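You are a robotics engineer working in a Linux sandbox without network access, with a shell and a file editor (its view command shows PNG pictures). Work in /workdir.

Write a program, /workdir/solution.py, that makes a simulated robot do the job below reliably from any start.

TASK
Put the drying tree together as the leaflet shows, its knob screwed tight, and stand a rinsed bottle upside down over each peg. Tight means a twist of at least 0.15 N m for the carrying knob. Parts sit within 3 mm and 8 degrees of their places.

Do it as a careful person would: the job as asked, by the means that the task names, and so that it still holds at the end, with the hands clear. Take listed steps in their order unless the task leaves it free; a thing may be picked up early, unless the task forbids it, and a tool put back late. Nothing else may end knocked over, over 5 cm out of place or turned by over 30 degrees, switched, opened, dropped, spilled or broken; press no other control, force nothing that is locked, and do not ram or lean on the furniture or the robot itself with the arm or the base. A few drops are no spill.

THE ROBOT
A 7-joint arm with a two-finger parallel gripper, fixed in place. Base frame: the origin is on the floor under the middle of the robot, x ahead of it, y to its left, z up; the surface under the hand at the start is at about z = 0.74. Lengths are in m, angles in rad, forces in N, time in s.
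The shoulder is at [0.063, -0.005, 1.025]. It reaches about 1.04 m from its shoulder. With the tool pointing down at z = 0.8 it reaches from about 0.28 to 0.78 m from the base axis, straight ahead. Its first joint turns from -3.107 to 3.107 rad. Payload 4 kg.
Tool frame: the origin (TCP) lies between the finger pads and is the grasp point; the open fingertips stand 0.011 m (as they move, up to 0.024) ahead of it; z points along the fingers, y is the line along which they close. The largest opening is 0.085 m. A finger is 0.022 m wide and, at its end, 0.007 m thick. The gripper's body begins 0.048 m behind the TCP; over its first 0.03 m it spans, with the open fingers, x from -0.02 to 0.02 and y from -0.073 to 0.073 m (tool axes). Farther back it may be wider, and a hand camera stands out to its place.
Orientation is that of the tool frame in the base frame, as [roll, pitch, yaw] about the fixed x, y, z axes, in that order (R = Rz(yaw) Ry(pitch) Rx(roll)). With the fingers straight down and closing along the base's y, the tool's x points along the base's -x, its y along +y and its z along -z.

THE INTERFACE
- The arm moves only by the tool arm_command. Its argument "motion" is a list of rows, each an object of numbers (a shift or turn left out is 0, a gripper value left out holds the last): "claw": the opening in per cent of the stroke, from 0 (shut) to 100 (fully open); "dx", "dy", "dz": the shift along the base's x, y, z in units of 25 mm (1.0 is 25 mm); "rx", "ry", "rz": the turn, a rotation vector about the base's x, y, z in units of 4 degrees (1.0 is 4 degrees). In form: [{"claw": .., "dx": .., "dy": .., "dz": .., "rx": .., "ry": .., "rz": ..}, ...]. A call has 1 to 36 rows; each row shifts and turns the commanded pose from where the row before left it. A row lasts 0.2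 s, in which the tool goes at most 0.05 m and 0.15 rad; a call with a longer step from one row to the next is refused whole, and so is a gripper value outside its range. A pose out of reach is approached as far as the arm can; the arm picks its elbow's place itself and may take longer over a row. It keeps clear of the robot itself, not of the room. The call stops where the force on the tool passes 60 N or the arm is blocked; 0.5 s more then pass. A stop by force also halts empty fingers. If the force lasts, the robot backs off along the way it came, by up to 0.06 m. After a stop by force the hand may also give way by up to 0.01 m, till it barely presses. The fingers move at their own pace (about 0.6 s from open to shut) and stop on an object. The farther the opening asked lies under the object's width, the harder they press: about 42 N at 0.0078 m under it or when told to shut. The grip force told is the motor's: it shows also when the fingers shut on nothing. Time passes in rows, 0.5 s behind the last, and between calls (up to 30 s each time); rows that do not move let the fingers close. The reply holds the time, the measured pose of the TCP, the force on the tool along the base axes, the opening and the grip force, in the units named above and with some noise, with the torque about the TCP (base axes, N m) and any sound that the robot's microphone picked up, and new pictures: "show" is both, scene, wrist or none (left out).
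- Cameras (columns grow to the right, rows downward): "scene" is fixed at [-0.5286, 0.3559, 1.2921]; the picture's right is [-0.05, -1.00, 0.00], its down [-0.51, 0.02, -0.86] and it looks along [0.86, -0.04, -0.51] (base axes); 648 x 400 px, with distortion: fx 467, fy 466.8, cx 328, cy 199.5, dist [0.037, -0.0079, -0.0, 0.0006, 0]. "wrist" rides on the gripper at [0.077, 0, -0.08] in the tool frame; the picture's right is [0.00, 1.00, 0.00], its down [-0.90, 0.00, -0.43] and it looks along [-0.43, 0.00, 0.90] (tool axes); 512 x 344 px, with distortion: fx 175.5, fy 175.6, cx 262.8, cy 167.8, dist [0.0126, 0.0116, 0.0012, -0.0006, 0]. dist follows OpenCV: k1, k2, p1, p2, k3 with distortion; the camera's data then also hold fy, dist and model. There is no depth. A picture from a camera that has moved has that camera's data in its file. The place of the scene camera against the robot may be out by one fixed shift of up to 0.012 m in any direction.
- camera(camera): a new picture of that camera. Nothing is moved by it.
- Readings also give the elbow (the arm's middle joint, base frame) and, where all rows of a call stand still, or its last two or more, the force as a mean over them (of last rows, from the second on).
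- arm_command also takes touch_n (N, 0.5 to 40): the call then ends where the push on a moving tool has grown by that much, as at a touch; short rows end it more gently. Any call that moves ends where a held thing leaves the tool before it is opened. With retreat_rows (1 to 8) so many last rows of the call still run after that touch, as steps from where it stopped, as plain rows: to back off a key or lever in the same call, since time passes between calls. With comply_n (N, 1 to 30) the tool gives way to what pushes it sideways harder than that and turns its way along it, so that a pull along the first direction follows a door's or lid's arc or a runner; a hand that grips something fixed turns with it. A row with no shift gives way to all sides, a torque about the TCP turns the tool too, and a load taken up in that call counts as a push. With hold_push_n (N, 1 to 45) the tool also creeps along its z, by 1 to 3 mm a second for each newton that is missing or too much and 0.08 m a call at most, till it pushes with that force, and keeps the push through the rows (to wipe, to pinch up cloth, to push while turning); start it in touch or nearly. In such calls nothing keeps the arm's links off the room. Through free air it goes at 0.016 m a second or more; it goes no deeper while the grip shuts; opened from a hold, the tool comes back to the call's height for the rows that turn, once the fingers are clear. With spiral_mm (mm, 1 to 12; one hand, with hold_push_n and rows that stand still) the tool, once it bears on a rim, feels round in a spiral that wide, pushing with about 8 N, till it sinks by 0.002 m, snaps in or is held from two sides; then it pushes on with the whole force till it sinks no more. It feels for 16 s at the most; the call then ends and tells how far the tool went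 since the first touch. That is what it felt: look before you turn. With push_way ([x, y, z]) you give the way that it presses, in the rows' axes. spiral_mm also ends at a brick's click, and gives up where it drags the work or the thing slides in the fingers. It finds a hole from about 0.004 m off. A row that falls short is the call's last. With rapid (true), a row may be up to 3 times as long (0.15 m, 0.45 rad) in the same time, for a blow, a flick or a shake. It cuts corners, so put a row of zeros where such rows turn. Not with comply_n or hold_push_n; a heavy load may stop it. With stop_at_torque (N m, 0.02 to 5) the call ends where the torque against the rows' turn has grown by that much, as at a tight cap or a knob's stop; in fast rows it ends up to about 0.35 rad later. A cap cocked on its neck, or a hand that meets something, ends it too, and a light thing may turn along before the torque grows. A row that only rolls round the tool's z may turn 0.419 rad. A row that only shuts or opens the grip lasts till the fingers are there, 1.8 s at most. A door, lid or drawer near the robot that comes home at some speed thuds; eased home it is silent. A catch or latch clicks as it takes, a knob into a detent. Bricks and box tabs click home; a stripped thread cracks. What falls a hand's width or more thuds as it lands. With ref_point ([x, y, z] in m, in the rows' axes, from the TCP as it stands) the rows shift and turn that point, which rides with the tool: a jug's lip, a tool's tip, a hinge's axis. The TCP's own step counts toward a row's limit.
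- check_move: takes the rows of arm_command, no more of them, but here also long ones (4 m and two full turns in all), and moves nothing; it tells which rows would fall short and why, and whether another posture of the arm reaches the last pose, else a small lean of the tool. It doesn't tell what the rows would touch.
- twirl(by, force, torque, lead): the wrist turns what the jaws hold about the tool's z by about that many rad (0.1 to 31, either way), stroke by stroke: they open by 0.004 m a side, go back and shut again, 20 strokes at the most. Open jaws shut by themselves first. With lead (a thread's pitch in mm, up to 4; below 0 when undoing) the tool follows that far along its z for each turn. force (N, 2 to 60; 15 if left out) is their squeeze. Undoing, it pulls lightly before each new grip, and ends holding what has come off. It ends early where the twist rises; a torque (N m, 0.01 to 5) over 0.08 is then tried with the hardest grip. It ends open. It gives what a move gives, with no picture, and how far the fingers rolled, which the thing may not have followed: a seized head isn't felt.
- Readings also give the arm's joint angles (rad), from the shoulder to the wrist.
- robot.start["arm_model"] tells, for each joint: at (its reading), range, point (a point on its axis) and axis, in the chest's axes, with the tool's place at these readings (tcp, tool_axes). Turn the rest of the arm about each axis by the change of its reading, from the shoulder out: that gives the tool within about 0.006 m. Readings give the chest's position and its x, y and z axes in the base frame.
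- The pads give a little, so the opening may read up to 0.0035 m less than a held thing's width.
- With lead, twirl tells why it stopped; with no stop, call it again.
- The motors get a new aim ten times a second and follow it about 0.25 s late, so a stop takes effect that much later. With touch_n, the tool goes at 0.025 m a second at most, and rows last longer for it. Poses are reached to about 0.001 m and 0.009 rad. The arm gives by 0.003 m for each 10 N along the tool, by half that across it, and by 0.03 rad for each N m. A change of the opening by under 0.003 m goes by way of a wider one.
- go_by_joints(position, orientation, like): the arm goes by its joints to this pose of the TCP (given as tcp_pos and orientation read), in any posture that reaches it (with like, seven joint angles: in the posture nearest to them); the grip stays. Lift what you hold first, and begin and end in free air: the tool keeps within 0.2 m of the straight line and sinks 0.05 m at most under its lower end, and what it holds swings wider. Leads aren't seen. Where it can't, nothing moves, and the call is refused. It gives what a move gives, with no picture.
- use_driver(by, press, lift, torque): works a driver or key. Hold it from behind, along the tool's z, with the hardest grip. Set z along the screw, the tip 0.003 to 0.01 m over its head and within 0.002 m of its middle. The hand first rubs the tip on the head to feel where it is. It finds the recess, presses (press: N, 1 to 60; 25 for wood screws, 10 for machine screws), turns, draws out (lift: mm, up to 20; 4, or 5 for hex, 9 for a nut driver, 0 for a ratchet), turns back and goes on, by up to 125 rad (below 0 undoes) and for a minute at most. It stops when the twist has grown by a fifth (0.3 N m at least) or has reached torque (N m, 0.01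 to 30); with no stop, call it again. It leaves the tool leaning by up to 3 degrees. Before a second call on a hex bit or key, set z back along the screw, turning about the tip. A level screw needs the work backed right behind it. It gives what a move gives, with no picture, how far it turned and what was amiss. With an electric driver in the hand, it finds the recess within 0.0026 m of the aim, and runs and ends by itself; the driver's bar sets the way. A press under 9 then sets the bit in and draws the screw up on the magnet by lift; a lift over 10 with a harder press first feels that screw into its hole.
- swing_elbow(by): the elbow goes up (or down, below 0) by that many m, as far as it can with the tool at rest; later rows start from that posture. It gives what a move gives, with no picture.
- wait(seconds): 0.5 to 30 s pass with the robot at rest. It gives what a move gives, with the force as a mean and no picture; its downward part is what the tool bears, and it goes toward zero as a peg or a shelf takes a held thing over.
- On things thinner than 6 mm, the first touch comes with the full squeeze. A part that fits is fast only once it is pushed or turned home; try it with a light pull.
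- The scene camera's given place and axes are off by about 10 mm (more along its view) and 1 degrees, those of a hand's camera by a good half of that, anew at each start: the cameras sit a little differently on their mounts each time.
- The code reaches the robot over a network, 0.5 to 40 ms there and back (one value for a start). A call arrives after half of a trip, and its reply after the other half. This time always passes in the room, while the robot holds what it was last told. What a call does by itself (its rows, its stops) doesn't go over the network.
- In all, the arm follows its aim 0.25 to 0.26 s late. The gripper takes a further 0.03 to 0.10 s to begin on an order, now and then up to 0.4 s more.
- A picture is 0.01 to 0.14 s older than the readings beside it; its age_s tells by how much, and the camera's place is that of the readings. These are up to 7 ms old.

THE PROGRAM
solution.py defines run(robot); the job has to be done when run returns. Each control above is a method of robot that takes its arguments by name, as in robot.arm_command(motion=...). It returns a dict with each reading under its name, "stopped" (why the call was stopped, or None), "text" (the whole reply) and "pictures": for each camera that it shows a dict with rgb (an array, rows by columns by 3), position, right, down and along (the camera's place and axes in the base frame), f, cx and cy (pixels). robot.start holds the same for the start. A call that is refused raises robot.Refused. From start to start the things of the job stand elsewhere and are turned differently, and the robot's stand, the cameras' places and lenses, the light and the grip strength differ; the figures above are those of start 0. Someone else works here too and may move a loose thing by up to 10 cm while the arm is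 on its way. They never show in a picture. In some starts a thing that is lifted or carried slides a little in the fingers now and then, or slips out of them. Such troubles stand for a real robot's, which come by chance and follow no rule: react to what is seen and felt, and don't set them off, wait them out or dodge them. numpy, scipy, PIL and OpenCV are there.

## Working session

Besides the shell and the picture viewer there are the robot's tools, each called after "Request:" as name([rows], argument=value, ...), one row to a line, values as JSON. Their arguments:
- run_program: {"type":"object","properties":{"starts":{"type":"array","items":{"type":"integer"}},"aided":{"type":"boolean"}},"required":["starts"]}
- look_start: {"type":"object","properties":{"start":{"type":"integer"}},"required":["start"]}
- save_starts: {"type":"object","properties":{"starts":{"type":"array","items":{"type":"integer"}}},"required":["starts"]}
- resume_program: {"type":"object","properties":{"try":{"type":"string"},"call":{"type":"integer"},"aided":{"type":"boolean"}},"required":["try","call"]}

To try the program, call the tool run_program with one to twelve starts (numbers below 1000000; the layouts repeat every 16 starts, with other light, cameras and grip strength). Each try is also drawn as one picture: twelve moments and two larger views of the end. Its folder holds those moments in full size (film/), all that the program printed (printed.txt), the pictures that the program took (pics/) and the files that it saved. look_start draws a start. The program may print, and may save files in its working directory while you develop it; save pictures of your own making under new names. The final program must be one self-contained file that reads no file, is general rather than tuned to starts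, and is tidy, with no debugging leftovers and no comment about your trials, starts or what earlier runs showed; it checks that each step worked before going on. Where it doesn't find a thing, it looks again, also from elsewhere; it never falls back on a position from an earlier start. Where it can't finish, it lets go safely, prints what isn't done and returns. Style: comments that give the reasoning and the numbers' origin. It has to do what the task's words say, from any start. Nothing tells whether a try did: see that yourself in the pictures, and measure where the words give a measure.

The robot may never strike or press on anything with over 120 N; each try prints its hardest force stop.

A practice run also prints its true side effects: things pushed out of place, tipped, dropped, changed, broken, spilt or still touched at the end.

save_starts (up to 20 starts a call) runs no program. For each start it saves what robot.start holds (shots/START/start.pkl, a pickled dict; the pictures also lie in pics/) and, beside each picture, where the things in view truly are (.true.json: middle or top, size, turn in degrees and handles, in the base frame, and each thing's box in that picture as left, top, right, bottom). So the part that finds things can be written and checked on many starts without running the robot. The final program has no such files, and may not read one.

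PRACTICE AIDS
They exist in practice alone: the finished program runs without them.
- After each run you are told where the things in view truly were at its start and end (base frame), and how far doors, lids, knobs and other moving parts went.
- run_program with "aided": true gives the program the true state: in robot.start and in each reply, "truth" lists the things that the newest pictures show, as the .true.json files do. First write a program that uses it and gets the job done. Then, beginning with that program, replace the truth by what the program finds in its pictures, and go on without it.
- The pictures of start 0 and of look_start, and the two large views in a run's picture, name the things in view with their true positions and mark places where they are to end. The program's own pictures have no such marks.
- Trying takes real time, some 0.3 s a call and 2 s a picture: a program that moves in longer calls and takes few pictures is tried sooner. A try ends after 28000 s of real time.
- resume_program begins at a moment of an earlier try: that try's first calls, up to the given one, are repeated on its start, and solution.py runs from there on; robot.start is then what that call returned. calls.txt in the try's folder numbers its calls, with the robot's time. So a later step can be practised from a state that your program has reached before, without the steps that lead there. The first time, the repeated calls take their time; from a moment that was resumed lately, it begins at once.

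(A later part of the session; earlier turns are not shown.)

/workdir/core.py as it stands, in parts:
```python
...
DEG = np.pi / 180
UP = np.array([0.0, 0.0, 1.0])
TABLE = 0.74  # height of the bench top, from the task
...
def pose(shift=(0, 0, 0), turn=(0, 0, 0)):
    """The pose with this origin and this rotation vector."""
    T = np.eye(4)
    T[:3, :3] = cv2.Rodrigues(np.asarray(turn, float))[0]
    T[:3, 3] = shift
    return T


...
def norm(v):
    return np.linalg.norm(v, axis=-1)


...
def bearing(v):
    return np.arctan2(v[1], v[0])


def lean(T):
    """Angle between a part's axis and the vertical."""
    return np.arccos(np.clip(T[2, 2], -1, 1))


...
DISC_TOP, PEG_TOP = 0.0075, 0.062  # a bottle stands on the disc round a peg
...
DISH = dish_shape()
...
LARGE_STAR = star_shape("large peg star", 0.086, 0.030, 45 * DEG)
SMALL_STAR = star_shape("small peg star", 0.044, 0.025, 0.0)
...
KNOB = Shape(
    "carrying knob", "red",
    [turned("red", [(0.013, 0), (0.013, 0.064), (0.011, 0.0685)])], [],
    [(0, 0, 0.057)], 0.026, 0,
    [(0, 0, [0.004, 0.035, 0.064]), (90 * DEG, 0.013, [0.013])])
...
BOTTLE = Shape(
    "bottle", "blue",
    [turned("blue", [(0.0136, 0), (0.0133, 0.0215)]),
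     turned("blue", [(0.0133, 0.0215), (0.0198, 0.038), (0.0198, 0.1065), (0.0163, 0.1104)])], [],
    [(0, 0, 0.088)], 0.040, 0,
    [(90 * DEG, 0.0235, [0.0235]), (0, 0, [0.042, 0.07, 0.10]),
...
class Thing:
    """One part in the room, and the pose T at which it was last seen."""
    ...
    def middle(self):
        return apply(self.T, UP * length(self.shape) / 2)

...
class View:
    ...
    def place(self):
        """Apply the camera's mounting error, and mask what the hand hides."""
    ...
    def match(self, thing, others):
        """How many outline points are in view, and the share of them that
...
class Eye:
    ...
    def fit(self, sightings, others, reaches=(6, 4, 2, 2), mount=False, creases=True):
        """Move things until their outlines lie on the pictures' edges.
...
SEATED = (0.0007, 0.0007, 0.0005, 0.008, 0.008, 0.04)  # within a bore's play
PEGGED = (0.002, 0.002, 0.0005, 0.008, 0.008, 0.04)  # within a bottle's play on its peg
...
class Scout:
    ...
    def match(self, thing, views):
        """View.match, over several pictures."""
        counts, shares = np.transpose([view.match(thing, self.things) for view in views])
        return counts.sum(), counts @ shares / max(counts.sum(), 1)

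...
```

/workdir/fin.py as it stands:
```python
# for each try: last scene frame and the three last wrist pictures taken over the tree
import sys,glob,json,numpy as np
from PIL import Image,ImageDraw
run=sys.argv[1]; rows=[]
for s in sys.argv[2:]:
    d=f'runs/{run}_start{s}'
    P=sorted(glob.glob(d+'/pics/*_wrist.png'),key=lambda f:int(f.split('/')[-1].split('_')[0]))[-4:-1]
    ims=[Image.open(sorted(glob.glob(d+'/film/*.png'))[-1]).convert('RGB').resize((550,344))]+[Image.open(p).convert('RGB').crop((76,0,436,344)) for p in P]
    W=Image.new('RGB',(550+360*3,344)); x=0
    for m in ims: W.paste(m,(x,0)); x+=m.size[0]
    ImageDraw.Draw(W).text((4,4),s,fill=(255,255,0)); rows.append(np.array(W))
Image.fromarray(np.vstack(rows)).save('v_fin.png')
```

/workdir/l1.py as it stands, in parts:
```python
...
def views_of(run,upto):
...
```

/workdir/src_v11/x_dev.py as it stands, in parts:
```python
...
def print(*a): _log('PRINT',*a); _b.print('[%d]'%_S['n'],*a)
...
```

View /workdir/v_s1.png

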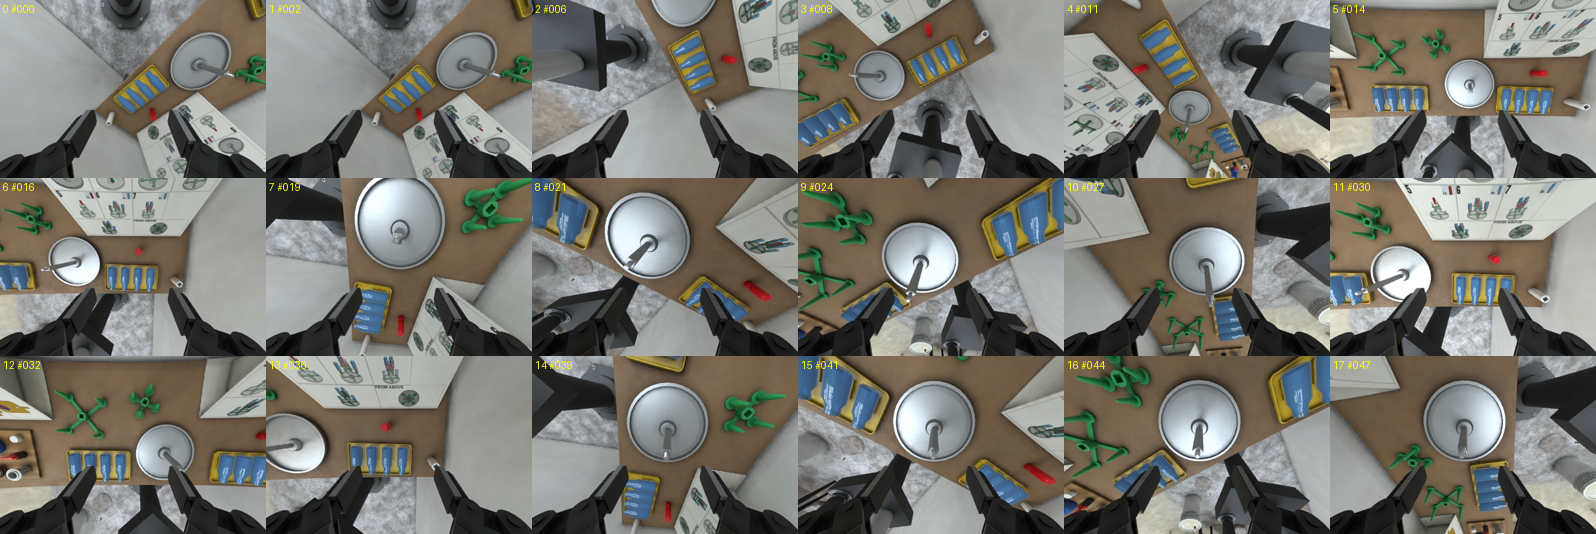

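View /workdir/v_s2.png

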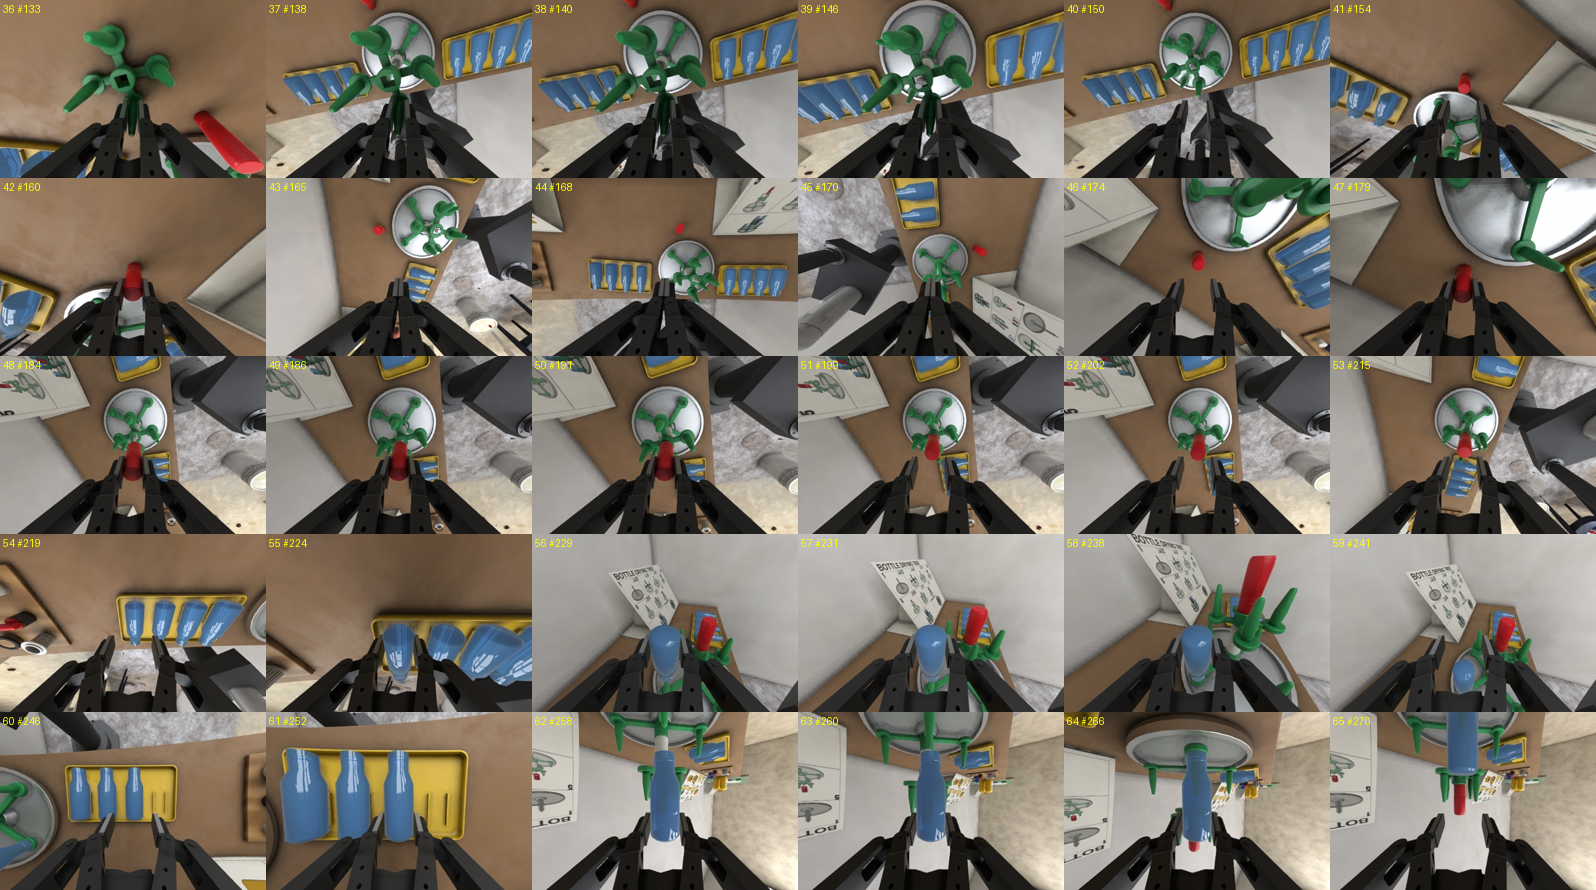

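```bash
cd /workdir && cat l1.py; grep -l "views_of" l*.py | tr '\n' ' '; for f in l19.py l20.py l21.py; do echo "== $f"; head -30 $f; done
```

```text
from dv import *
import glob,sys,json
from PIL import Image
def views_of(run,upto):
    out=[];eye=None
    C=None
    for f in sorted(glob.glob(f'runs/{run}/pics/*_wrist.png')):
        n=int(f.split('/')[-1][:3])
        if n>upto: break
        j=json.load(open(f[:-3]+'json')); j['rgb']=np.array(Image.open(f).convert('RGB'))
        G=pose(j['position']); G[:3,:3]=np.array([j[k] for k in('right','down','along')]).T
        C=pose((0.077,0,-0.08)); a=np.array([-0.43,0,0.90]);a/=norm(a); r=np.array([0,1.,0]); C[:3,:3]=np.array([r,np.cross(a,r),a]).T
        T=G@inverse(C)
        rep=dict(pictures={'wrist':j},tcp_pos=T[:3,3],orientation=Rotation.from_matrix(T[:3,:3]).as_euler('xyz'),gripper_width=0.085)
        eye=eye or Eye(j['rgb'])
        v=View(rep,eye); v.n=n; out.append(v)
    return out
if __name__=='__main__':
    V=views_of('032_start28084',82)
    print([(v.n,np.round(v.tool[:3,3],2)) for v in V])
    room=Room([v for v in V if v.n<=35])
    print(room.back,room.front,room.ends,room.planes[1])
    for a,b,r in room.rods[3::2]: print(np.round([a@room.right,a@room.back],3),end=' ')
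    tiles=[]
    for n in (27,30,32,35,70,75):
        v=[v for v in V if v.n==n][0]
        im=cv2.resize(np.clip(v.rgb,0,255).astype(np.uint8),None,fx=1,fy=1)
        for a,b,r in room.rods[3:]:
            P=np.linspace(a,b,20); q,d=v.project(P); q=q[d>0.02]
            if len(q)>1: cv2.polylines(im,[np.clip(q,-3000,3000).astype(np.int32)],False,(255,0,255),1)
        tiles.append(im)
    Image.fromarray(np.vstack([np.hstack(tiles[:3]),np.hstack(tiles[3:])])).save('v_l1.png')
l1.py l10.py l11.py l14.py l16.py l17.py l19.py l2.py l20.py l3.py l7.py l8.py == l19.py
from l1 import *
T=[]
for run,rng,st,dish in (('036_start684567',(85,130),-101,(.453,.361,-45)),('036_start706789',(77,121),-25,(.416,-.015,-92))):
    V=[v for v in views_of(run,rng[1]) if v.n>=rng[0]]; y0=bearing(V[1].tool[:3,0])/DEG; t=[]
    for v in V:
        y=bearing(v.tool[:3,0])/DEG
        print(v.n,np.round(1e3*(v.tool[:3,3]-(dish[0],dish[1],TABLE)),1),'bore-post %.1f'%((st+y-y0-dish[2]+45)%90-45),'lean %.1f'%(np.arccos(-v.tool[2,2])/DEG))
    for v in V[:4]+V[-3:-1]:
        t.append(cv2.resize(np.clip(v.rgb[130:250,203:323],0,255).astype(np.uint8),None,fx=2.2,fy=2.2,interpolation=cv2.INTER_CUBIC))
    T.append(np.hstack(t))
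Image.fromarray(np.vstack(T)).save('v_l1.png')
== l20.py
from l1 import *
V=views_of('036_start640011',260); eye=V[0].eye
dish=Thing(DISH,pose((.431,.361,TABLE),UP*-44*DEG)); C=V[6:12]
eye.fit([(dish,C,(.001,.001,1e-4,1e-4,1e-4,.01))],[dish],(14,10,6,4,3),mount=True,creases=False); eye.calibrated=True
for v in V: v.place()
big=Thing(LARGE_STAR,dish.T@pose(UP*0.022))
for v in V:
    if v.n>=72 and v.match(big,[dish])[0]>80:
        eye.fit([(dish,[v],(.003,.003,1e-4,1e-4,1e-4,.001))],[dish,big],(6,4,2,2),creases=False)
        eye.fit([(big,[v],(.003,.003,1e-4,1e-4,1e-4,.1))],[dish,big],(8,6,4,2,2),creases=False)
        print(v.n,np.round(dish.T[:2,3]*1e3,1),'%.1f'%(bearing(big.T[:3,0])/DEG),'%.2f'%v.match(big,[dish])[1],end=' | ')
== l21.py
import numpy as np,io,contextlib
A={}
for f in ('m32.py','m33.py','m35.py','m36.py'):
    g={}
    with contextlib.redirect_stdout(io.StringIO()): exec(open(f).read(),g)
    A.update({(f[1:3],k):v for k,v in g['D'].items()})
w=g['w']
if __name__=='__main__':
    X=np.array([(s%16,w(L[2]-d[2]),w(S[2]-d[2]) if S else np.nan,w(M[2]-d[2])) for (r,s),(d,L,S,M,*_) in A.items()])
    Y=X[~np.isnan(X).any(1),1:]; print(Y.mean(0).round(2)); print(np.cov(Y.T).round(2))
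    for k in range(16): print(k,[tuple(int(a) if a==a else 9 for a in x[1:]) for x in X if x[0]==k])
```

```bash
cd /workdir && cat > l26.py <<'EOF'
# measure each bottle against its own peg in the last three pictures over the tree
import sys,io,contextlib
from l1 import *
g={}
with contextlib.redirect_stdout(io.StringIO()): exec(open(sys.argv[1]).read(),g)
run=sys.argv[2]
for s in map(int,sys.argv[3:]):
    d,L,S,M,K,lo,up=g['D'][s]
    V=views_of(f'{run}_start{s}',999); eye=V[0].eye
    at=lambda c,z: pose((c[0]/1e3,c[1]/1e3,TABLE+z),UP*c[2]*DEG)
    dish=Thing(DISH,at(d,0))
    early=[v for v in V if v.n<60]
    cand=[v for v in early if abs(v.tool[2,3]-TABLE-0.2)<0.045 and norm(v.tool[:2,3]-dish.T[:2,3])<0.08][-4:]
    i=V.index(cand[-1]); C=cand+V[i+1:i+3]
    eye.fit([(dish,C,(.002,.002,1e-4,1e-4,1e-4,.01))],[dish],(14,10,6,4,3),mount=True,creases=False); eye.calibrated=True
    for v in V: v.place()
    big,small=Thing(LARGE_STAR,at(L,0.022)),Thing(SMALL_STAR,at(M,0.122))
    knob=Thing(KNOB,at((*K,0),0.147))
    over=[v for v in V if abs(v.tool[2,3]-TABLE-0.28)<0.045 and norm(v.tool[:2,3]-dish.T[:2,3])<0.06 and v.tool[2,2]<-0.99 and v.n>70]
    bare=over[:3]
    eye.fit([(dish,bare,(.002,.002,1e-4,1e-4,1e-4,1e-4))],[dish,big],(6,4,2,2),creases=False)
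    last=over[-3:]
    B=[Thing(BOTTLE,st.T@pose((x,y,DISC_TOP))) for st in (big,small) for x,y,_ in st.shape.grips]
    A=[dish,big,small,knob]+B
    eye.fit([(dish,last,(.002,.002,1e-4,1e-4,1e-4,1e-4))],A,(6,4,2,2),creases=False)
    for st in (big,small): eye.fit([(st,last,SEATED)],A,(4,2,2),creases=False)
    for _ in range(2):
        for b in B: eye.fit([(b,last,PEGGED)],A,(4,3,2),creases=False)
    seats=[Thing(BOTTLE,st.T@pose((x,y,DISC_TOP))) for st in (big,small) for x,y,_ in st.shape.grips]
    print(s,'large',np.round(big.T[:2,3]*1e3,1),'%.2f'%(bearing(big.T[:3,0])/DEG),'small',np.round(small.T[:2,3]*1e3,1),'%.2f'%(bearing(small.T[:3,0])/DEG))
    for b,p in zip(B,seats): print('   ',np.round(b.middle()[:2]*1e3,1),'off %.1f'%(1e3*norm((b.middle()-p.middle())[:2])),'lean %.1f'%(lean(b.T)/DEG),[int(v.match(b,A)[0]) for v in last])
EOF
python3 l26.py m42.py 042 810017 890153
```

```text
810017 large [444.9 278.2] -140.82 small [444. 279.] -141.20
    [436.1 193.2] off 0.5 lean 0.2 [0, 17, 59]
    [529.1 271.8] off 2.6 lean 0.4 [14, 60, 60]
    [452.5 364.1] off 1.1 lean 0.0 [39, 59, 16]
    [358.6 286.7] off 0.7 lean 0.2 [57, 0, 0]
    [411.3 249.5] off 2.6 lean 0.4 [57, 73, 86]
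    [472.9 245.2] off 1.4 lean 0.5 [62, 56, 73]
    [478.3 307.5] off 0.9 lean 0.1 [46, 74, 50]
    [415.9 312.1] off 1.4 lean 0.3 [51, 87, 76]
890153 large [372.2 280.6] 136.31 small [373.1 280. ] -133.31
    [286.4 280. ] off 1.3 lean 0.4 [55, 0, 0]
    [374.  194.5] off 0.2 lean 0.3 [0, 0, 56]
    [459.  282.5] off 0.8 lean 0.1 [13, 57, 48]
    [369.5 366.8] off 0.8 lean 0.3 [44, 57, 14]
    [341.7 247.8] off 1.2 lean 0.2 [77, 68, 75]
    [404.7 249.9] off 0.4 lean 0.5 [69, 44, 60]
    [402.9 311.1] off 0.9 lean 0.1 [40, 65, 37]
    [341.1 312. ] off 1.9 lean 0.5 [55, 49, 71]
```

Request:
run_program(starts=[920204,930221,940238,950255,961212,972333,983454,994575,123457,234568,345670,456787])

```text
start 920204: the program ran to its end; ended at 976 s after 395 calls; force stops 0; side effects: none; picture: runs/043_start920204/film.png
truly, at the start (base frame, m): drip dish middle [0.382, 0.29, 0.821], turned -45.0 degrees; large peg star middle [0.257, 0.674, 0.771], turned -51.0 degrees; spacer sleeve middle [0.594, 0.15, 0.775], turned 141.0 degrees; small peg star middle [0.406, 0.576, 0.771], turned 126.0 degrees; rinsed bottle middle [0.097, 0.526, 0.764], turned -54.0 degrees; rinsed bottle middle [0.132, 0.478, 0.764], turned -54.0 degrees; rinsed bottle middle [0.168, 0.429, 0.764], turned -54.0 degrees; rinsed bottle middle [0.203, 0.381, 0.764], turned -54.0 degrees; rinsed bottle middle [0.476, 0.114, 0.764], turned -49.0 degrees; rinsed bottle middle [0.515, 0.069, 0.764], turned -49.0 degrees; rinsed bottle middle [0.555, 0.024, 0.764], turned -49.0 degrees; rinsed bottle middle [0.594, -0.022, 0.764], turned -49.0 degrees; carrying knob middle [0.356, 0.11, 0.774], turned 151.0 degrees; bottle tray middle [0.15, 0.454, 0.747], turned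 -54.0 degrees; strainer cup middle [-0.113, 0.672, 0.771], turned -45.0 degrees; tap spigot middle [-0.067, 0.718, 0.774], turned -45.0 degrees
truly, at the end (base frame, m): drip dish middle [0.382, 0.29, 0.821], turned -45.0 degrees; large peg star middle [0.382, 0.291, 0.793], turned -45.0 degrees; small peg star middle [0.383, 0.29, 0.893], turned 135.0 degrees; rinsed bottle middle [0.382, 0.377, 0.825], turned -129.0 degrees; rinsed bottle middle [0.382, 0.206, 0.825], turned 24.0 degrees; rinsed bottle middle [0.352, 0.26, 0.925], turned 30.0 degrees; rinsed bottle middle [0.351, 0.322, 0.925], turned -112.0 degrees; rinsed bottle middle [0.414, 0.26, 0.925], turned 6.0 degrees; rinsed bottle middle [0.413, 0.322, 0.925], turned -17.0 degrees; rinsed bottle middle [0.296, 0.291, 0.825], turned -132.0 degrees; rinsed bottle middle [0.468, 0.292, 0.825], turned 29.0 degrees; carrying knob middle [0.382, 0.29, 0.921], turned 174.0 degrees; bottle tray middle [0.15, 0.453, 0.747], turned -54.0 degrees; strainer cup middle [-0.113, 0.672, 0.771], turned -45.0 degrees; tap spigot middle [-0.067, 0.718, 0.774], turned -45.0 degrees
The tree and its bottles are up.

start 930221: the program ran to its end; ended at 1023 s after 436 calls; force stops 0; side effects: none; picture: runs/043_start930221/film.png
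truly, at the start (base frame, m): drip dish middle [0.398, -0.034, 0.821], turned -90.0 degrees; large peg star middle [0.584, 0.294, 0.771], turned -46.0 degrees; spacer sleeve middle [0.503, -0.185, 0.775], turned -172.0 degrees; small peg star middle [0.611, 0.038, 0.771], turned 13.0 degrees; rinsed bottle middle [0.348, 0.383, 0.764], turned -90.0 degrees; rinsed bottle middle [0.348, 0.323, 0.764], turned -90.0 degrees; rinsed bottle middle [0.348, 0.263, 0.764], turned -90.0 degrees; rinsed bottle middle [0.349, 0.203, 0.764], turned -90.0 degrees; rinsed bottle middle [0.368, -0.21, 0.764], turned -90.0 degrees; rinsed bottle middle [0.368, -0.27, 0.764], turned -90.0 degrees; rinsed bottle middle [0.368, -0.33, 0.764], turned -90.0 degrees; rinsed bottle middle [0.368, -0.39, 0.764], turned -90.0 degrees; carrying knob middle [0.488, -0.36, 0.774], turned 62.0 degrees; bottle tray middle [0.348, 0.293, 0.747], turned -90.0 degrees
truly, at the end (base frame, m): drip dish middle [0.398, -0.034, 0.821], turned -91.0 degrees; large peg star middle [0.398, -0.035, 0.793], turned -91.0 degrees; spacer sleeve middle [0.398, -0.035, 0.827], turned 179.0 degrees; small peg star middle [0.398, -0.035, 0.893], turned -1.0 degrees; rinsed bottle middle [0.338, 0.028, 0.825], turned -176.0 degrees; rinsed bottle middle [0.337, -0.096, 0.825], turned -6.0 degrees; rinsed bottle middle [0.354, -0.033, 0.925], turned -6.0 degrees; rinsed bottle middle [0.398, 0.007, 0.925], turned -148.0 degrees; rinsed bottle middle [0.398, -0.078, 0.925], turned -30.0 degrees; rinsed bottle middle [0.441, -0.035, 0.925], turned 154.0 degrees; rinsed bottle middle [0.459, 0.026, 0.825], turned 175.0 degrees; rinsed bottle middle [0.458, -0.096, 0.825], turned -19.0 degrees; carrying knob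 middle [0.398, -0.034, 0.921], turned 59.0 degrees; bottle tray middle [0.348, 0.292, 0.747], turned -89.0 degrees
The tree and its bottles are up.

start 940238: the program ran to its end; ended at 990 s after 409 calls; force stops 0; side effects: none; picture: runs/043_start940238/film.png
truly, at the start (base frame, m): drip dish middle [0.344, 0.436, 0.821], turned -42.0 degrees; large peg star middle [0.213, 0.833, 0.771], turned 85.0 degrees; spacer sleeve middle [0.642, 0.255, 0.775], turned 78.0 degrees; small peg star middle [0.457, 0.69, 0.771], turned 176.0 degrees; rinsed bottle middle [0.018, 0.72, 0.764], turned -52.0 degrees; rinsed bottle middle [0.055, 0.673, 0.764], turned -52.0 degrees; rinsed bottle middle [0.092, 0.626, 0.764], turned -52.0 degrees; rinsed bottle middle [0.129, 0.579, 0.764], turned -52.0 degrees; rinsed bottle middle [0.473, 0.267, 0.764], turned -50.0 degrees; rinsed bottle middle [0.511, 0.221, 0.764], turned -50.0 degrees; rinsed bottle middle [0.55, 0.175, 0.764], turned -50.0 degrees; rinsed bottle middle [0.588, 0.13, 0.764], turned -50.0 degrees; carrying knob middle [0.579, 0.335, 0.774], turned 26.0 degrees; bottle tray middle [0.073, 0.65, 0.747], turned -52.0 degrees
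truly, at the end (base frame, m): drip dish middle [0.344, 0.436, 0.821], turned -42.0 degrees; large peg star middle [0.344, 0.435, 0.793], turned 138.0 degrees; spacer sleeve middle [0.344, 0.436, 0.827], turned 138.0 degrees; small peg star middle [0.344, 0.436, 0.893], turned 138.0 degrees; rinsed bottle middle [0.348, 0.351, 0.825], turned -8.0 degrees; rinsed bottle middle [0.339, 0.522, 0.825], turned -109.0 degrees; rinsed bottle middle [0.258, 0.433, 0.825], turned -119.0 degrees; rinsed bottle middle [0.375, 0.406, 0.925], turned 16.0 degrees; rinsed bottle middle [0.311, 0.466, 0.925], turned -120.0 degrees; rinsed bottle middle [0.371, 0.468, 0.925], turned -43.0 degrees; rinsed bottle middle [0.314, 0.404, 0.925], turned 17.0 degrees; carrying knob middle [0.344, 0.436, 0.921], turned 42.0 degrees; bottle tray middle [0.074, 0.649, 0.747], turned -52.0 degrees
The tree and its bottles are up.

start 950255: the program ran to its end; ended at 1042 s after 468 calls; force stops 0; side effects: none; picture: runs/043_start950255/film.png
truly, at the start (base frame, m): drip dish middle [0.403, -0.131, 0.821], turned -86.0 degrees; large peg star middle [0.624, 0.26, 0.771], turned -76.0 degrees; spacer sleeve middle [0.488, -0.352, 0.775], turned 72.0 degrees; small peg star middle [0.625, 0.065, 0.771], turned -180.0 degrees; rinsed bottle middle [0.422, 0.249, 0.764], turned -88.0 degrees; rinsed bottle middle [0.424, 0.189, 0.764], turned -88.0 degrees; rinsed bottle middle [0.426, 0.129, 0.764], turned -88.0 degrees; rinsed bottle middle [0.428, 0.069, 0.764], turned -88.0 degrees; rinsed bottle middle [0.368, -0.31, 0.764], turned -90.0 degrees; rinsed bottle middle [0.368, -0.37, 0.764], turned -90.0 degrees; rinsed bottle middle [0.368, -0.43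, 0.764], turned -90.0 degrees; rinsed bottle middle [0.368, -0.49, 0.764], turned -90.0 degrees; bottle tray middle [0.425, 0.159, 0.747], turned -88.0 degrees
truly, at the end (base frame, m): drip dish middle [0.403, -0.131, 0.821], turned -86.0 degrees; large peg star middle [0.403, -0.131, 0.793], turned -85.0 degrees; spacer sleeve middle [0.403, -0.131, 0.827], turned 94.0 degrees; small peg star middle [0.403, -0.131, 0.893], turned -175.0 degrees; rinsed bottle middle [0.446, -0.128, 0.925], turned 153.0 degrees; rinsed bottle middle [0.36, -0.135, 0.925], turned -22.0 degrees; rinsed bottle middle [0.406, -0.175, 0.925], turned -24.0 degrees; rinsed bottle middle [0.399, -0.087, 0.925], turned -158.0 degrees; rinsed bottle middle [0.348, -0.197, 0.825], turned -39.0 degrees; rinsed bottle middle [0.459, -0.065, 0.825], turned 162.0 degrees; rinsed bottle middle [0.337, -0.076, 0.825], turned 168.0 degrees; rinsed bottle middle [0.468, -0.186, 0.825], turned -8.0 degrees; carrying knob middle [0.403, -0.131, 0.921], turned 132.0 degrees; bottle tray middle [0.425, 0.158, 0.747], turned -88.0 degrees
The tree and its bottles are up.

start 961212: the program ran to its end; ended at 1016 s after 424 calls; force stops 0; side effects: none; picture: runs/043_start961212/film.png
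truly, at the start (base frame, m): drip dish middle [0.382, 0.29, 0.821], turned -45.0 degrees; large peg star middle [0.257, 0.674, 0.771], turned -51.0 degrees; spacer sleeve middle [0.594, 0.15, 0.775], turned 141.0 degrees; small peg star middle [0.406, 0.576, 0.771], turned 126.0 degrees; rinsed bottle middle [0.097, 0.526, 0.764], turned -54.0 degrees; rinsed bottle middle [0.132, 0.478, 0.764], turned -54.0 degrees; rinsed bottle middle [0.168, 0.429, 0.764], turned -54.0 degrees; rinsed bottle middle [0.203, 0.381, 0.764], turned -54.0 degrees; rinsed bottle middle [0.476, 0.114, 0.764], turned -49.0 degrees; rinsed bottle middle [0.515, 0.069, 0.764], turned -49.0 degrees; rinsed bottle middle [0.555, 0.024, 0.764], turned -49.0 degrees; rinsed bottle middle [0.594, -0.022, 0.764], turned -49.0 degrees; carrying knob middle [0.356, 0.11, 0.774], turned 151.0 degrees; bottle tray middle [0.535, 0.046, 0.747], turned -49.0 degrees; drying tree leaflet middle [0.739, 0.237, 0.873], turned -45.0 degrees
truly, at the end (base frame, m): drip dish middle [0.382, 0.29, 0.821], turned -45.0 degrees; large peg star middle [0.382, 0.29, 0.793], turned -45.0 degrees; spacer sleeve middle [0.382, 0.29, 0.827], turned 135.0 degrees; small peg star middle [0.381, 0.29, 0.893], turned 134.0 degrees; rinsed bottle middle [0.296, 0.29, 0.825], turned -130.0 degrees; rinsed bottle middle [0.382, 0.203, 0.825], turned 22.0 degrees; rinsed bottle middle [0.349, 0.259, 0.925], turned -112.0 degrees; rinsed bottle middle [0.35, 0.322, 0.925], turned -109.0 degrees; rinsed bottle middle [0.413, 0.258, 0.925], turned 7.0 degrees; rinsed bottle middle [0.412, 0.319, 0.925], turned -27.0 degrees; rinsed bottle middle [0.383, 0.375, 0.825], turned -138.0 degrees; rinsed bottle middle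 [0.468, 0.291, 0.825], turned 29.0 degrees; carrying knob middle [0.382, 0.29, 0.921], turned 111.0 degrees; bottle tray middle [0.536, 0.046, 0.747], turned -49.0 degrees
The tree and its bottles are up.

start 972333: the program ran to its end; ended at 999 s after 432 calls; force stops 0; side effects: none; picture: runs/043_start972333/film.png
truly, at the start (base frame, m): drip dish middle [0.398, -0.033, 0.821], turned -90.0 degrees; large peg star middle [0.583, 0.294, 0.771], turned -46.0 degrees; spacer sleeve middle [0.504, -0.185, 0.775], turned -172.0 degrees; small peg star middle [0.611, 0.038, 0.771], turned 13.0 degrees; rinsed bottle middle [0.347, 0.383, 0.764], turned -90.0 degrees; rinsed bottle middle [0.348, 0.323, 0.764], turned -90.0 degrees; rinsed bottle middle [0.348, 0.263, 0.764], turned -90.0 degrees; rinsed bottle middle [0.349, 0.203, 0.764], turned -90.0 degrees; rinsed bottle middle [0.368, -0.21, 0.764], turned -90.0 degrees; rinsed bottle middle [0.368, -0.27, 0.764], turned -90.0 degrees; rinsed bottle middle [0.368, -0.33, 0.764], turned -90.0 degrees; rinsed bottle middle [0.368, -0.39, 0.764], turned -90.0 degrees; carrying knob middle [0.488, -0.36, 0.774], turned 62.0 degrees; bottle tray middle [0.368, -0.3, 0.747], turned -90.0 degrees; drying tree leaflet middle [0.632, -0.282, 0.873], turned -90.0 degrees
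truly, at the end (base frame, m): drip dish middle [0.398, -0.033, 0.821], turned -90.0 degrees; large peg star middle [0.399, -0.033, 0.793], turned -91.0 degrees; spacer sleeve middle [0.399, -0.034, 0.827], turned 180.0 degrees; small peg star middle [0.399, -0.033, 0.893], turned -2.0 degrees; rinsed bottle middle [0.339, 0.029, 0.825], turned -173.0 degrees; rinsed bottle middle [0.338, -0.093, 0.825], turned -7.0 degrees; rinsed bottle middle [0.355, -0.031, 0.925], turned -17.0 degrees; rinsed bottle middle [0.4, 0.013, 0.925], turned -144.0 degrees; rinsed bottle middle [0.398, -0.077, 0.925], turned -35.0 degrees; rinsed bottle middle [0.443, -0.033, 0.925], turned 154.0 degrees; rinsed bottle middle [0.46, 0.029, 0.825], turned 179.0 degrees; rinsed bottle middle [0.459, -0.095, 0.825], turned -17.0 degrees; carrying knob middle [0.398, -0.033, 0.921], turned 86.0 degrees; bottle tray middle [0.368, -0.3, 0.747], turned -90.0 degrees; drying tree leaflet middle [0.632, -0.282, 0.873], turned -90.0 degrees
The tree and its bottles are up.

start 983454: the program ran to its end; ended at 1034 s after 441 calls; force stops 0; side effects: none; picture: runs/043_start983454/film.png
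truly, at the start (base frame, m): drip dish middle [0.344, 0.436, 0.821], turned -42.0 degrees; large peg star middle [0.213, 0.833, 0.771], turned 85.0 degrees; spacer sleeve middle [0.642, 0.255, 0.775], turned 78.0 degrees; small peg star middle [0.457, 0.69, 0.771], turned 176.0 degrees; rinsed bottle middle [0.018, 0.72, 0.764], turned -52.0 degrees; rinsed bottle middle [0.055, 0.673, 0.764], turned -52.0 degrees; rinsed bottle middle [0.092, 0.626, 0.764], turned -52.0 degrees; rinsed bottle middle [0.129, 0.579, 0.764], turned -52.0 degrees; rinsed bottle middle [0.473, 0.267, 0.764], turned -50.0 degrees; rinsed bottle middle [0.511, 0.221, 0.764], turned -50.0 degrees; rinsed bottle middle [0.55, 0.175, 0.764], turned -50.0 degrees; rinsed bottle middle [0.588, 0.13, 0.764], turned -50.0 degrees; carrying knob middle [0.579, 0.335, 0.774], turned 26.0 degrees
truly, at the end (base frame, m): drip dish middle [0.344, 0.436, 0.821], turned -42.0 degrees; large peg star middle [0.344, 0.436, 0.793], turned 138.0 degrees; spacer sleeve middle [0.344, 0.436, 0.827], turned 137.0 degrees; small peg star middle [0.344, 0.436, 0.893], turned 138.0 degrees; rinsed bottle middle [0.348, 0.351, 0.825], turned -5.0 degrees; rinsed bottle middle [0.341, 0.522, 0.825], turned -113.0 degrees; rinsed bottle middle [0.429, 0.44, 0.825], turned 43.0 degrees; rinsed bottle middle [0.259, 0.432, 0.825], turned -122.0 degrees; rinsed bottle middle [0.377, 0.406, 0.925], turned 15.0 degrees; rinsed bottle middle [0.313, 0.466, 0.925], turned -117.0 degrees; rinsed bottle middle [0.376, 0.468, 0.925], turned -41.0 degrees; rinsed bottle middle [0.315, 0.405, 0.925], turned 17.0 degrees; carrying knob middle [0.344, 0.436, 0.921], turned 57.0 degrees; bottle tray middle [0.076, 0.646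, 0.747], turned -52.0 degrees
The tree and its bottles are up.

start 994575: the program ran to its end; ended at 981 s after 399 calls; force stops 0; side effects: none; picture: runs/043_start994575/film.png
truly, at the start (base frame, m): drip dish middle [0.403, -0.131, 0.821], turned -86.0 degrees; large peg star middle [0.624, 0.261, 0.771], turned -76.0 degrees; spacer sleeve middle [0.488, -0.352, 0.775], turned 72.0 degrees; small peg star middle [0.625, 0.065, 0.771], turned -180.0 degrees; rinsed bottle middle [0.422, 0.249, 0.764], turned -88.0 degrees; rinsed bottle middle [0.424, 0.189, 0.764], turned -88.0 degrees; rinsed bottle middle [0.426, 0.129, 0.764], turned -88.0 degrees; rinsed bottle middle [0.428, 0.069, 0.764], turned -88.0 degrees; rinsed bottle middle [0.368, -0.31, 0.764], turned -90.0 degrees; rinsed bottle middle [0.368, -0.37, 0.764], turned -90.0 degrees; rinsed bottle middle [0.368, -0.43, 0.764], turned -90.0 degrees; rinsed bottle middle [0.368, -0.49, 0.764], turned -90.0 degrees; carrying knob middle [0.323, -0.593, 0.774], turned 170.0 degrees; bottle tray middle [0.425, 0.159, 0.747], turned -88.0 degrees
truly, at the end (base frame, m): drip dish middle [0.403, -0.131, 0.821], turned -86.0 degrees; large peg star middle [0.403, -0.131, 0.793], turned -85.0 degrees; spacer sleeve middle [0.404, -0.131, 0.827], turned 94.0 degrees; small peg star middle [0.404, -0.131, 0.893], turned -176.0 degrees; rinsed bottle middle [0.348, -0.198, 0.825], turned -32.0 degrees; rinsed bottle middle [0.359, -0.133, 0.925], turned -25.0 degrees; rinsed bottle middle [0.406, -0.175, 0.925], turned -19.0 degrees; rinsed bottle middle [0.4, -0.087, 0.925], turned -161.0 degrees; rinsed bottle middle [0.447, -0.128, 0.925], turned 155.0 degrees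; rinsed bottle middle [0.459, -0.066, 0.825], turned 161.0 degrees; rinsed bottle middle [0.338, -0.076, 0.825], turned 168.0 degrees; rinsed bottle middle [0.469, -0.187, 0.825], turned -10.0 degrees; carrying knob middle [0.403, -0.131, 0.921], turned 139.0 degrees; bottle tray middle [0.425, 0.159, 0.747], turned -88.0 degrees
The tree and its bottles are up.

start 123457: the program ran to its end; ended at 1005 s after 420 calls; force stops 0; side effects: none; picture: runs/043_start123457/film.png
truly, at the start (base frame, m): drip dish middle [0.443, 0.279, 0.821], turned -51.0 degrees; large peg star middle [0.283, 0.683, 0.771], turned -132.0 degrees; spacer sleeve middle [0.67, 0.18, 0.775], turned 142.0 degrees; small peg star middle [0.429, 0.576, 0.771], turned -131.0 degrees; rinsed bottle middle [0.128, 0.565, 0.764], turned -44.0 degrees; rinsed bottle middle [0.171, 0.524, 0.764], turned -44.0 degrees; rinsed bottle middle [0.215, 0.483, 0.764], turned -44.0 degrees; rinsed bottle middle [0.258, 0.441, 0.764], turned -44.0 degrees; rinsed bottle middle [0.55, 0.101, 0.764], turned -44.0 degrees; rinsed bottle middle [0.593, 0.059, 0.764], turned -44.0 degrees; rinsed bottle middle [0.636, 0.017, 0.764], turned -44.0 degrees; rinsed bottle middle [0.679, -0.025, 0.764], turned -44.0 degrees; carrying knob middle [0.756, 0.052, 0.774], turned 53.0 degrees; bottle tray middle [0.614, 0.038, 0.747], turned -44.0 degrees
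truly, at the end (base frame, m): drip dish middle [0.443, 0.279, 0.821], turned -51.0 degrees; large peg star middle [0.443, 0.279, 0.793], turned -141.0 degrees; spacer sleeve middle [0.443, 0.279, 0.827], turned 128.0 degrees; small peg star middle [0.443, 0.28, 0.893], turned -141.0 degrees; rinsed bottle middle [0.356, 0.287, 0.825], turned -129.0 degrees; rinsed bottle middle [0.434, 0.193, 0.825], turned 21.0 degrees; rinsed bottle middle [0.408, 0.251, 0.925], turned -94.0 degrees; rinsed bottle middle [0.415, 0.315, 0.925], turned -127.0 degrees; rinsed bottle middle [0.47, 0.245, 0.925], turned 14.0 degrees; rinsed bottle middle [0.475, 0.306, 0.925], turned -30.0 degrees; rinsed bottle middle [0.452, 0.364, 0.825], turned -128.0 degrees; rinsed bottle middle [0.529, 0.269, 0.825], turned 24.0 degrees; carrying knob middle [0.443, 0.279, 0.921], turned 0.0 degrees
The tree and its bottles are up.

start 234568: the program ran to its end; ended at 957 s after 401 calls; force stops 0; side effects: none; picture: runs/043_start234568/film.png
truly, at the start (base frame, m): drip dish middle [0.317, 0.395, 0.821], turned -44.0 degrees; large peg star middle [0.189, 0.76, 0.771], turned -44.0 degrees; spacer sleeve middle [0.489, 0.332, 0.775], turned 81.0 degrees; small peg star middle [0.335, 0.661, 0.771], turned -19.0 degrees; rinsed bottle middle [0.041, 0.633, 0.764], turned -49.0 degrees; rinsed bottle middle [0.08, 0.587, 0.764], turned -49.0 degrees; rinsed bottle middle [0.119, 0.542, 0.764], turned -49.0 degrees; rinsed bottle middle [0.158, 0.496, 0.764], turned -49.0 degrees; rinsed bottle middle [0.408, 0.235, 0.764], turned -45.0 degrees; rinsed bottle middle [0.451, 0.192, 0.764], turned -45.0 degrees; rinsed bottle middle [0.493, 0.15, 0.764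], turned -45.0 degrees; rinsed bottle middle [0.536, 0.108, 0.764], turned -45.0 degrees; carrying knob middle [0.4, 0.526, 0.774], turned 133.0 degrees; bottle tray middle [0.099, 0.565, 0.747], turned -49.0 degrees; bottle tray middle [0.472, 0.171, 0.747], turned -45.0 degrees
truly, at the end (base frame, m): drip dish middle [0.318, 0.394, 0.821], turned -45.0 degrees; large peg star middle [0.317, 0.394, 0.793], turned -45.0 degrees; spacer sleeve middle [0.317, 0.394, 0.827], turned 135.0 degrees; small peg star middle [0.318, 0.394, 0.893], turned -44.0 degrees; rinsed bottle middle [0.314, 0.481, 0.825], turned -119.0 degrees; rinsed bottle middle [0.317, 0.309, 0.825], turned 6.0 degrees; rinsed bottle middle [0.402, 0.394, 0.825], turned 39.0 degrees; rinsed bottle middle [0.231, 0.394, 0.825], turned -130.0 degrees; rinsed bottle middle [0.348, 0.363, 0.925], turned 23.0 degrees; rinsed bottle middle [0.286, 0.426, 0.925], turned -126.0 degrees; rinsed bottle middle [0.286, 0.363, 0.925], turned 1.0 degrees; rinsed bottle middle [0.349, 0.425, 0.925], turned -13.0 degrees; carrying knob middle [0.318, 0.394, 0.921], turned 121.0 degrees; bottle tray middle [0.099, 0.564, 0.747], turned -49.0 degrees
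The tree and its bottles are up.

start 345670: the program ran to its end; ended at 1011 s after 421 calls; force stops 0; side effects: none; picture: runs/043_start345670/film.png
truly, at the start (base frame, m): drip dish middle [0.346, 0.467, 0.821], turned -45.0 degrees; large peg star middle [0.294, 0.777, 0.771], turned -96.0 degrees; spacer sleeve middle [0.504, 0.39, 0.775], turned 72.0 degrees; small peg star middle [0.468, 0.651, 0.771], turned -64.0 degrees; rinsed bottle middle [0.064, 0.708, 0.764], turned -58.0 degrees; rinsed bottle middle [0.095, 0.657, 0.764], turned -58.0 degrees; rinsed bottle middle [0.127, 0.606, 0.764], turned -58.0 degrees; rinsed bottle middle [0.158, 0.555, 0.764], turned -58.0 degrees; rinsed bottle middle [0.431, 0.29, 0.764], turned -44.0 degrees; rinsed bottle middle [0.474, 0.248, 0.764], turned -44.0 degrees; rinsed bottle middle [0.517, 0.207, 0.764], turned -44.0 degrees; rinsed bottle middle [0.56, 0.165, 0.764], turned -44.0 degrees; carrying knob middle [0.656, 0.088, 0.774], turned -161.0 degrees; bottle tray middle [0.495, 0.228, 0.747], turned -44.0 degrees; drying tree leaflet middle [0.704, 0.414, 0.873], turned -45.0 degrees
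truly, at the end (base frame, m): drip dish middle [0.346, 0.467, 0.821], turned -45.0 degrees; large peg star middle [0.346, 0.467, 0.793], turned -45.0 degrees; spacer sleeve middle [0.346, 0.466, 0.827], turned 45.0 degrees; small peg star middle [0.346, 0.466, 0.893], turned -45.0 degrees; rinsed bottle middle [0.346, 0.382, 0.825], turned -16.0 degrees; rinsed bottle middle [0.346, 0.553, 0.825], turned -113.0 degrees; rinsed bottle middle [0.431, 0.468, 0.825], turned 37.0 degrees; rinsed bottle middle [0.259, 0.467, 0.825], turned -114.0 degrees; rinsed bottle middle [0.376, 0.435, 0.925], turned 19.0 degrees; rinsed bottle middle [0.316, 0.497, 0.925], turned -115.0 degrees; rinsed bottle middle [0.315, 0.436, 0.925], turned -3.0 degrees; rinsed bottle middle [0.377, 0.497, 0.925], turned -44.0 degrees; carrying knob middle [0.346, 0.467, 0.921], turned -124.0 degrees; bottle tray middle [0.496, 0.226, 0.747], turned -44.0 degrees
The tree and its bottles are up.

start 456787: the program ran to its end; ended at 989 s after 421 calls; force stops 0; side effects: none; picture: runs/043_start456787/film.png
truly, at the start (base frame, m): drip dish middle [0.302, 0.338, 0.821], turned -44.0 degrees; large peg star middle [0.225, 0.753, 0.771], turned 129.0 degrees; spacer sleeve middle [0.475, 0.295, 0.775], turned -66.0 degrees; small peg star middle [0.377, 0.608, 0.771], turned -82.0 degrees; rinsed bottle middle [0.042, 0.59, 0.764], turned -46.0 degrees; rinsed bottle middle [0.084, 0.547, 0.764], turned -46.0 degrees; rinsed bottle middle [0.125, 0.503, 0.764], turned -46.0 degrees; rinsed bottle middle [0.167, 0.46, 0.764], turned -46.0 degrees; rinsed bottle middle [0.434, 0.193, 0.764], turned -47.0 degrees; rinsed bottle middle [0.474, 0.149, 0.764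], turned -47.0 degrees; rinsed bottle middle [0.515, 0.105, 0.764], turned -47.0 degrees; rinsed bottle middle [0.556, 0.061, 0.764], turned -47.0 degrees; carrying knob middle [0.425, 0.48, 0.774], turned -155.0 degrees; bottle tray middle [0.495, 0.127, 0.747], turned -47.0 degrees; drying tree leaflet middle [0.659, 0.308, 0.873], turned -45.0 degrees
truly, at the end (base frame, m): drip dish middle [0.302, 0.338, 0.821], turned -44.0 degrees; large peg star middle [0.302, 0.338, 0.793], turned 46.0 degrees; spacer sleeve middle [0.302, 0.338, 0.827], turned -44.0 degrees; small peg star middle [0.302, 0.338, 0.893], turned -134.0 degrees; rinsed bottle middle [0.301, 0.424, 0.825], turned -100.0 degrees; rinsed bottle middle [0.304, 0.253, 0.825], turned 27.0 degrees; rinsed bottle middle [0.388, 0.338, 0.825], turned 30.0 degrees; rinsed bottle middle [0.332, 0.369, 0.925], turned 67.0 degrees; rinsed bottle middle [0.333, 0.307, 0.925], turned 7.0 degrees; rinsed bottle middle [0.27, 0.37, 0.925], turned -144.0 degrees; rinsed bottle middle [0.271, 0.306, 0.925], turned 7.0 degrees; rinsed bottle middle [0.216, 0.337, 0.825], turned -132.0 degrees; carrying knob middle [0.302, 0.338, 0.921], turned 144.0 degrees; bottle tray middle [0.495, 0.127, 0.747], turned -47.0 degrees; drying tree leaflet middle [0.659, 0.308, 0.873], turned -45.0 degrees
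The tree and its bottles are up.
```

```bash
cd /workdir && cat > m43.py <<'EOF'
import numpy as np
D={
920204:[(382,290,-45),(382,291,-45),None,(383,290,135),(382,290),[(382,377),(382,206),(296,291),(468,292)],[(352,260),(351,322),(414,260),(413,322)]],
930221:[(398,-34,-91),(398,-35,-91),(398,-35,179),(398,-35,-1),(398,-34),[(338,28),(337,-96),(459,26),(458,-96)],[(354,-33),(398,7),(398,-78),(441,-35)]],
940238:[(344,436,-42),(344,435,138),(344,436,138),(344,436,138),(344,436),[(348,351),(339,522),(258,433)],[(375,406),(311,466),(371,468),(314,404)]],
950255:[(403,-131,-86),(403,-131,-85),(403,-131,94),(403,-131,-175),(403,-131),[(348,-197),(459,-65),(337,-76),(468,-186)],[(446,-128),(360,-135),(406,-175),(399,-87)]],
961212:[(382,290,-45),(382,290,-45),(382,290,135),(381,290,134),(382,290),[(296,290),(382,203),(383,375),(468,291)],[(349,259),(350,322),(413,258),(412,319)]],
972333:[(398,-33,-90),(399,-33,-91),(399,-34,180),(399,-33,-2),(398,-33),[(339,29),(338,-93),(460,29),(459,-95)],[(355,-31),(400,13),(398,-77),(443,-33)]],
983454:[(344,436,-42),(344,436,138),(344,436,137),(344,436,138),(344,436),[(348,351),(341,522),(429,440),(259,432)],[(377,406),(313,466),(376,468),(315,405)]],
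994575:[(403,-131,-86),(403,-131,-85),(404,-131,94),(404,-131,-176),(403,-131),[(348,-198),(459,-66),(338,-76),(469,-187)],[(359,-133),(406,-175),(400,-87),(447,-128)]],
123457:[(443,279,-51),(443,279,-141),(443,279,128),(443,280,-141),(443,279),[(356,287),(434,193),(452,364),(529,269)],[(408,251),(415,315),(470,245),(475,306)]],
234568:[(318,394,-45),(317,394,-45),(317,394,135),(318,394,-44),(318,394),[(314,481),(317,309),(402,394),(231,394)],[(348,363),(286,426),(286,363),(349,425)]],
345670:[(346,467,-45),(346,467,-45),(346,466,45),(346,466,-45),(346,467),[(346,382),(346,553),(431,468),(259,467)],[(376,435),(316,497),(315,436),(377,497)]],
456787:[(302,338,-44),(302,338,46),(302,338,-44),(302,338,-134),(302,338),[(301,424),(304,253),(388,338),(216,337)],[(332,369),(333,307),(270,370),(271,306)]],
}
exec(open('m33.py').read().split('}\n',1)[1])
EOF
python3 m43.py; python3 l26.py m43.py 043 940238 234568 123457; python3 fin.py 043 920204 940238 950255 234568
```

```text
920204 ['1.0/0', 'hidden', '1.0/0'] knob 0.0 to own peg [0.  1.  0.  1.  1.1 1.3 1.1 1.4] max to nominal 2.0
930221 ['1.0/0', '1.0/0', '1.0/0'] knob 0.0 to own peg [1.2 1.5 1.5 0.9 1.2 2.1 1.3 1.3] max to nominal 3.1
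940238 ['1.0/0', '0.0/0', '0.0/0'] knob 0.0 to own peg [1.9 1.2 2.5 1.8 0.6 2.5 0.9] max to nominal 2.5
950255 ['0.0/1', '0.0/0', '0.0/1'] knob 0.0 to own peg [0.3 0.7 0.3 0.9 1.2 0.8 0.9 0.2] max to nominal 1.8
961212 ['0.0/0', '0.0/0', '1.0/-1'] knob 0.0 to own peg [0.  1.  1.4 1.  0.6 0.6 1.5 1.7] max to nominal 2.4
972333 ['1.0/-1', '1.4/0', '1.0/-2'] knob 0.0 to own peg [0.3 0.9 2.4 0.3 0.5 2.1 0.5 1.5] max to nominal 2.8
983454 ['0.0/0', '0.0/-1', '0.0/0'] knob 0.0 to own peg [1.  1.5 1.  1.  0.6 1.8 2.7 1.8] max to nominal 2.7
994575 ['0.0/1', '1.0/0', '1.0/0'] knob 0.0 to own peg [1.2 1.1 0.9 0.7 1.5 1.1 0.9 0.9] max to nominal 2.5
123457 ['0.0/0', '0.0/-1', '1.0/0'] knob 0.0 to own peg [1.8 0.5 0.5 1.1 1.5 0.9 1.1 2.8] max to nominal 2.3
234568 ['1.0/0', '1.0/0', '0.0/1'] knob 0.0 to own peg [3.2 1.  1.  0.  1.7 1.5 1.6 0.8] max to nominal 4.1
345670 ['0.0/0', '1.0/0', '1.0/0'] knob 0.0 to own peg [1.  0.  1.4 1.  1.1 1.1 1.1 0.2] max to nominal 1.6
456787 ['0.0/0', '0.0/0', '0.0/0'] knob 0.0 to own peg [0.5 1.1 1.5 0.5 0.9 0.8 1.5 0.6] max to nominal 1.5
940238 large [344.  435.4] 138.00 small [343.8 436. ] 137.09
    [257.2 432.9] off 2.2 lean 0.4 [59, 0, 0]
    [347.1 350.4] off 1.7 lean 0.4 [0, 0, 58]
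    [429.7 440.9] off 1.0 lean 0.1 [12, 60, 47]
    [338.7 521.8] off 0.9 lean 0.4 [47, 61, 12]
    [310.6 466.9] off 1.4 lean 0.2 [61, 54, 68]
    [313.6 404.1] off 0.5 lean 0.3 [84, 74, 83]
    [374.8 406.3] off 1.3 lean 0.4 [72, 61, 61]
    [371.1 468.5] off 2.7 lean 0.5 [48, 68, 48]
234568 large [316.4 394.1] -44.98 small [318.  394.2] -44.82
    [401.9 393.7] off 0.7 lean 0.2 [46, 59, 12]
    [314.1 481. ] off 2.4 lean 0.3 [15, 61, 47]
    [230.5 394.9] off 0.8 lean 0.3 [0, 3, 59]
    [316.3 308.6] off 0.5 lean 0.2 [58, 0, 0]
    [347.4 362.6] off 1.9 lean 0.1 [56, 57, 73]
    [348.5 425.4] off 0.6 lean 0.1 [45, 70, 43]
    [285.1 426.7] off 2.2 lean 0.6 [72, 55, 62]
    [285.3 362.3] off 1.8 lean 0.7 [85, 74, 87]
123457 large [443.1 278.8] -140.66 small [443.  279.9] -140.66
    [433.5 192.8] off 1.2 lean 0.4 [0, 12, 64]
    [528.9 269.1] off 1.3 lean 0.3 [15, 65, 56]
    [451.7 363.4] off 1.0 lean 0.1 [39, 65, 11]
    [355.9 286.9] off 1.8 lean 0.1 [64, 0, 0]
    [407.3 250.3] off 2.4 lean 0.3 [93, 81, 96]
    [470. 245.] off 1.3 lean 0.4 [74, 63, 74]
    [475.1 305.5] off 3.0 lean 0.1 [57, 75, 59]
    [414.6 314.5] off 0.7 lean 0.2 [58, 70, 82]
```

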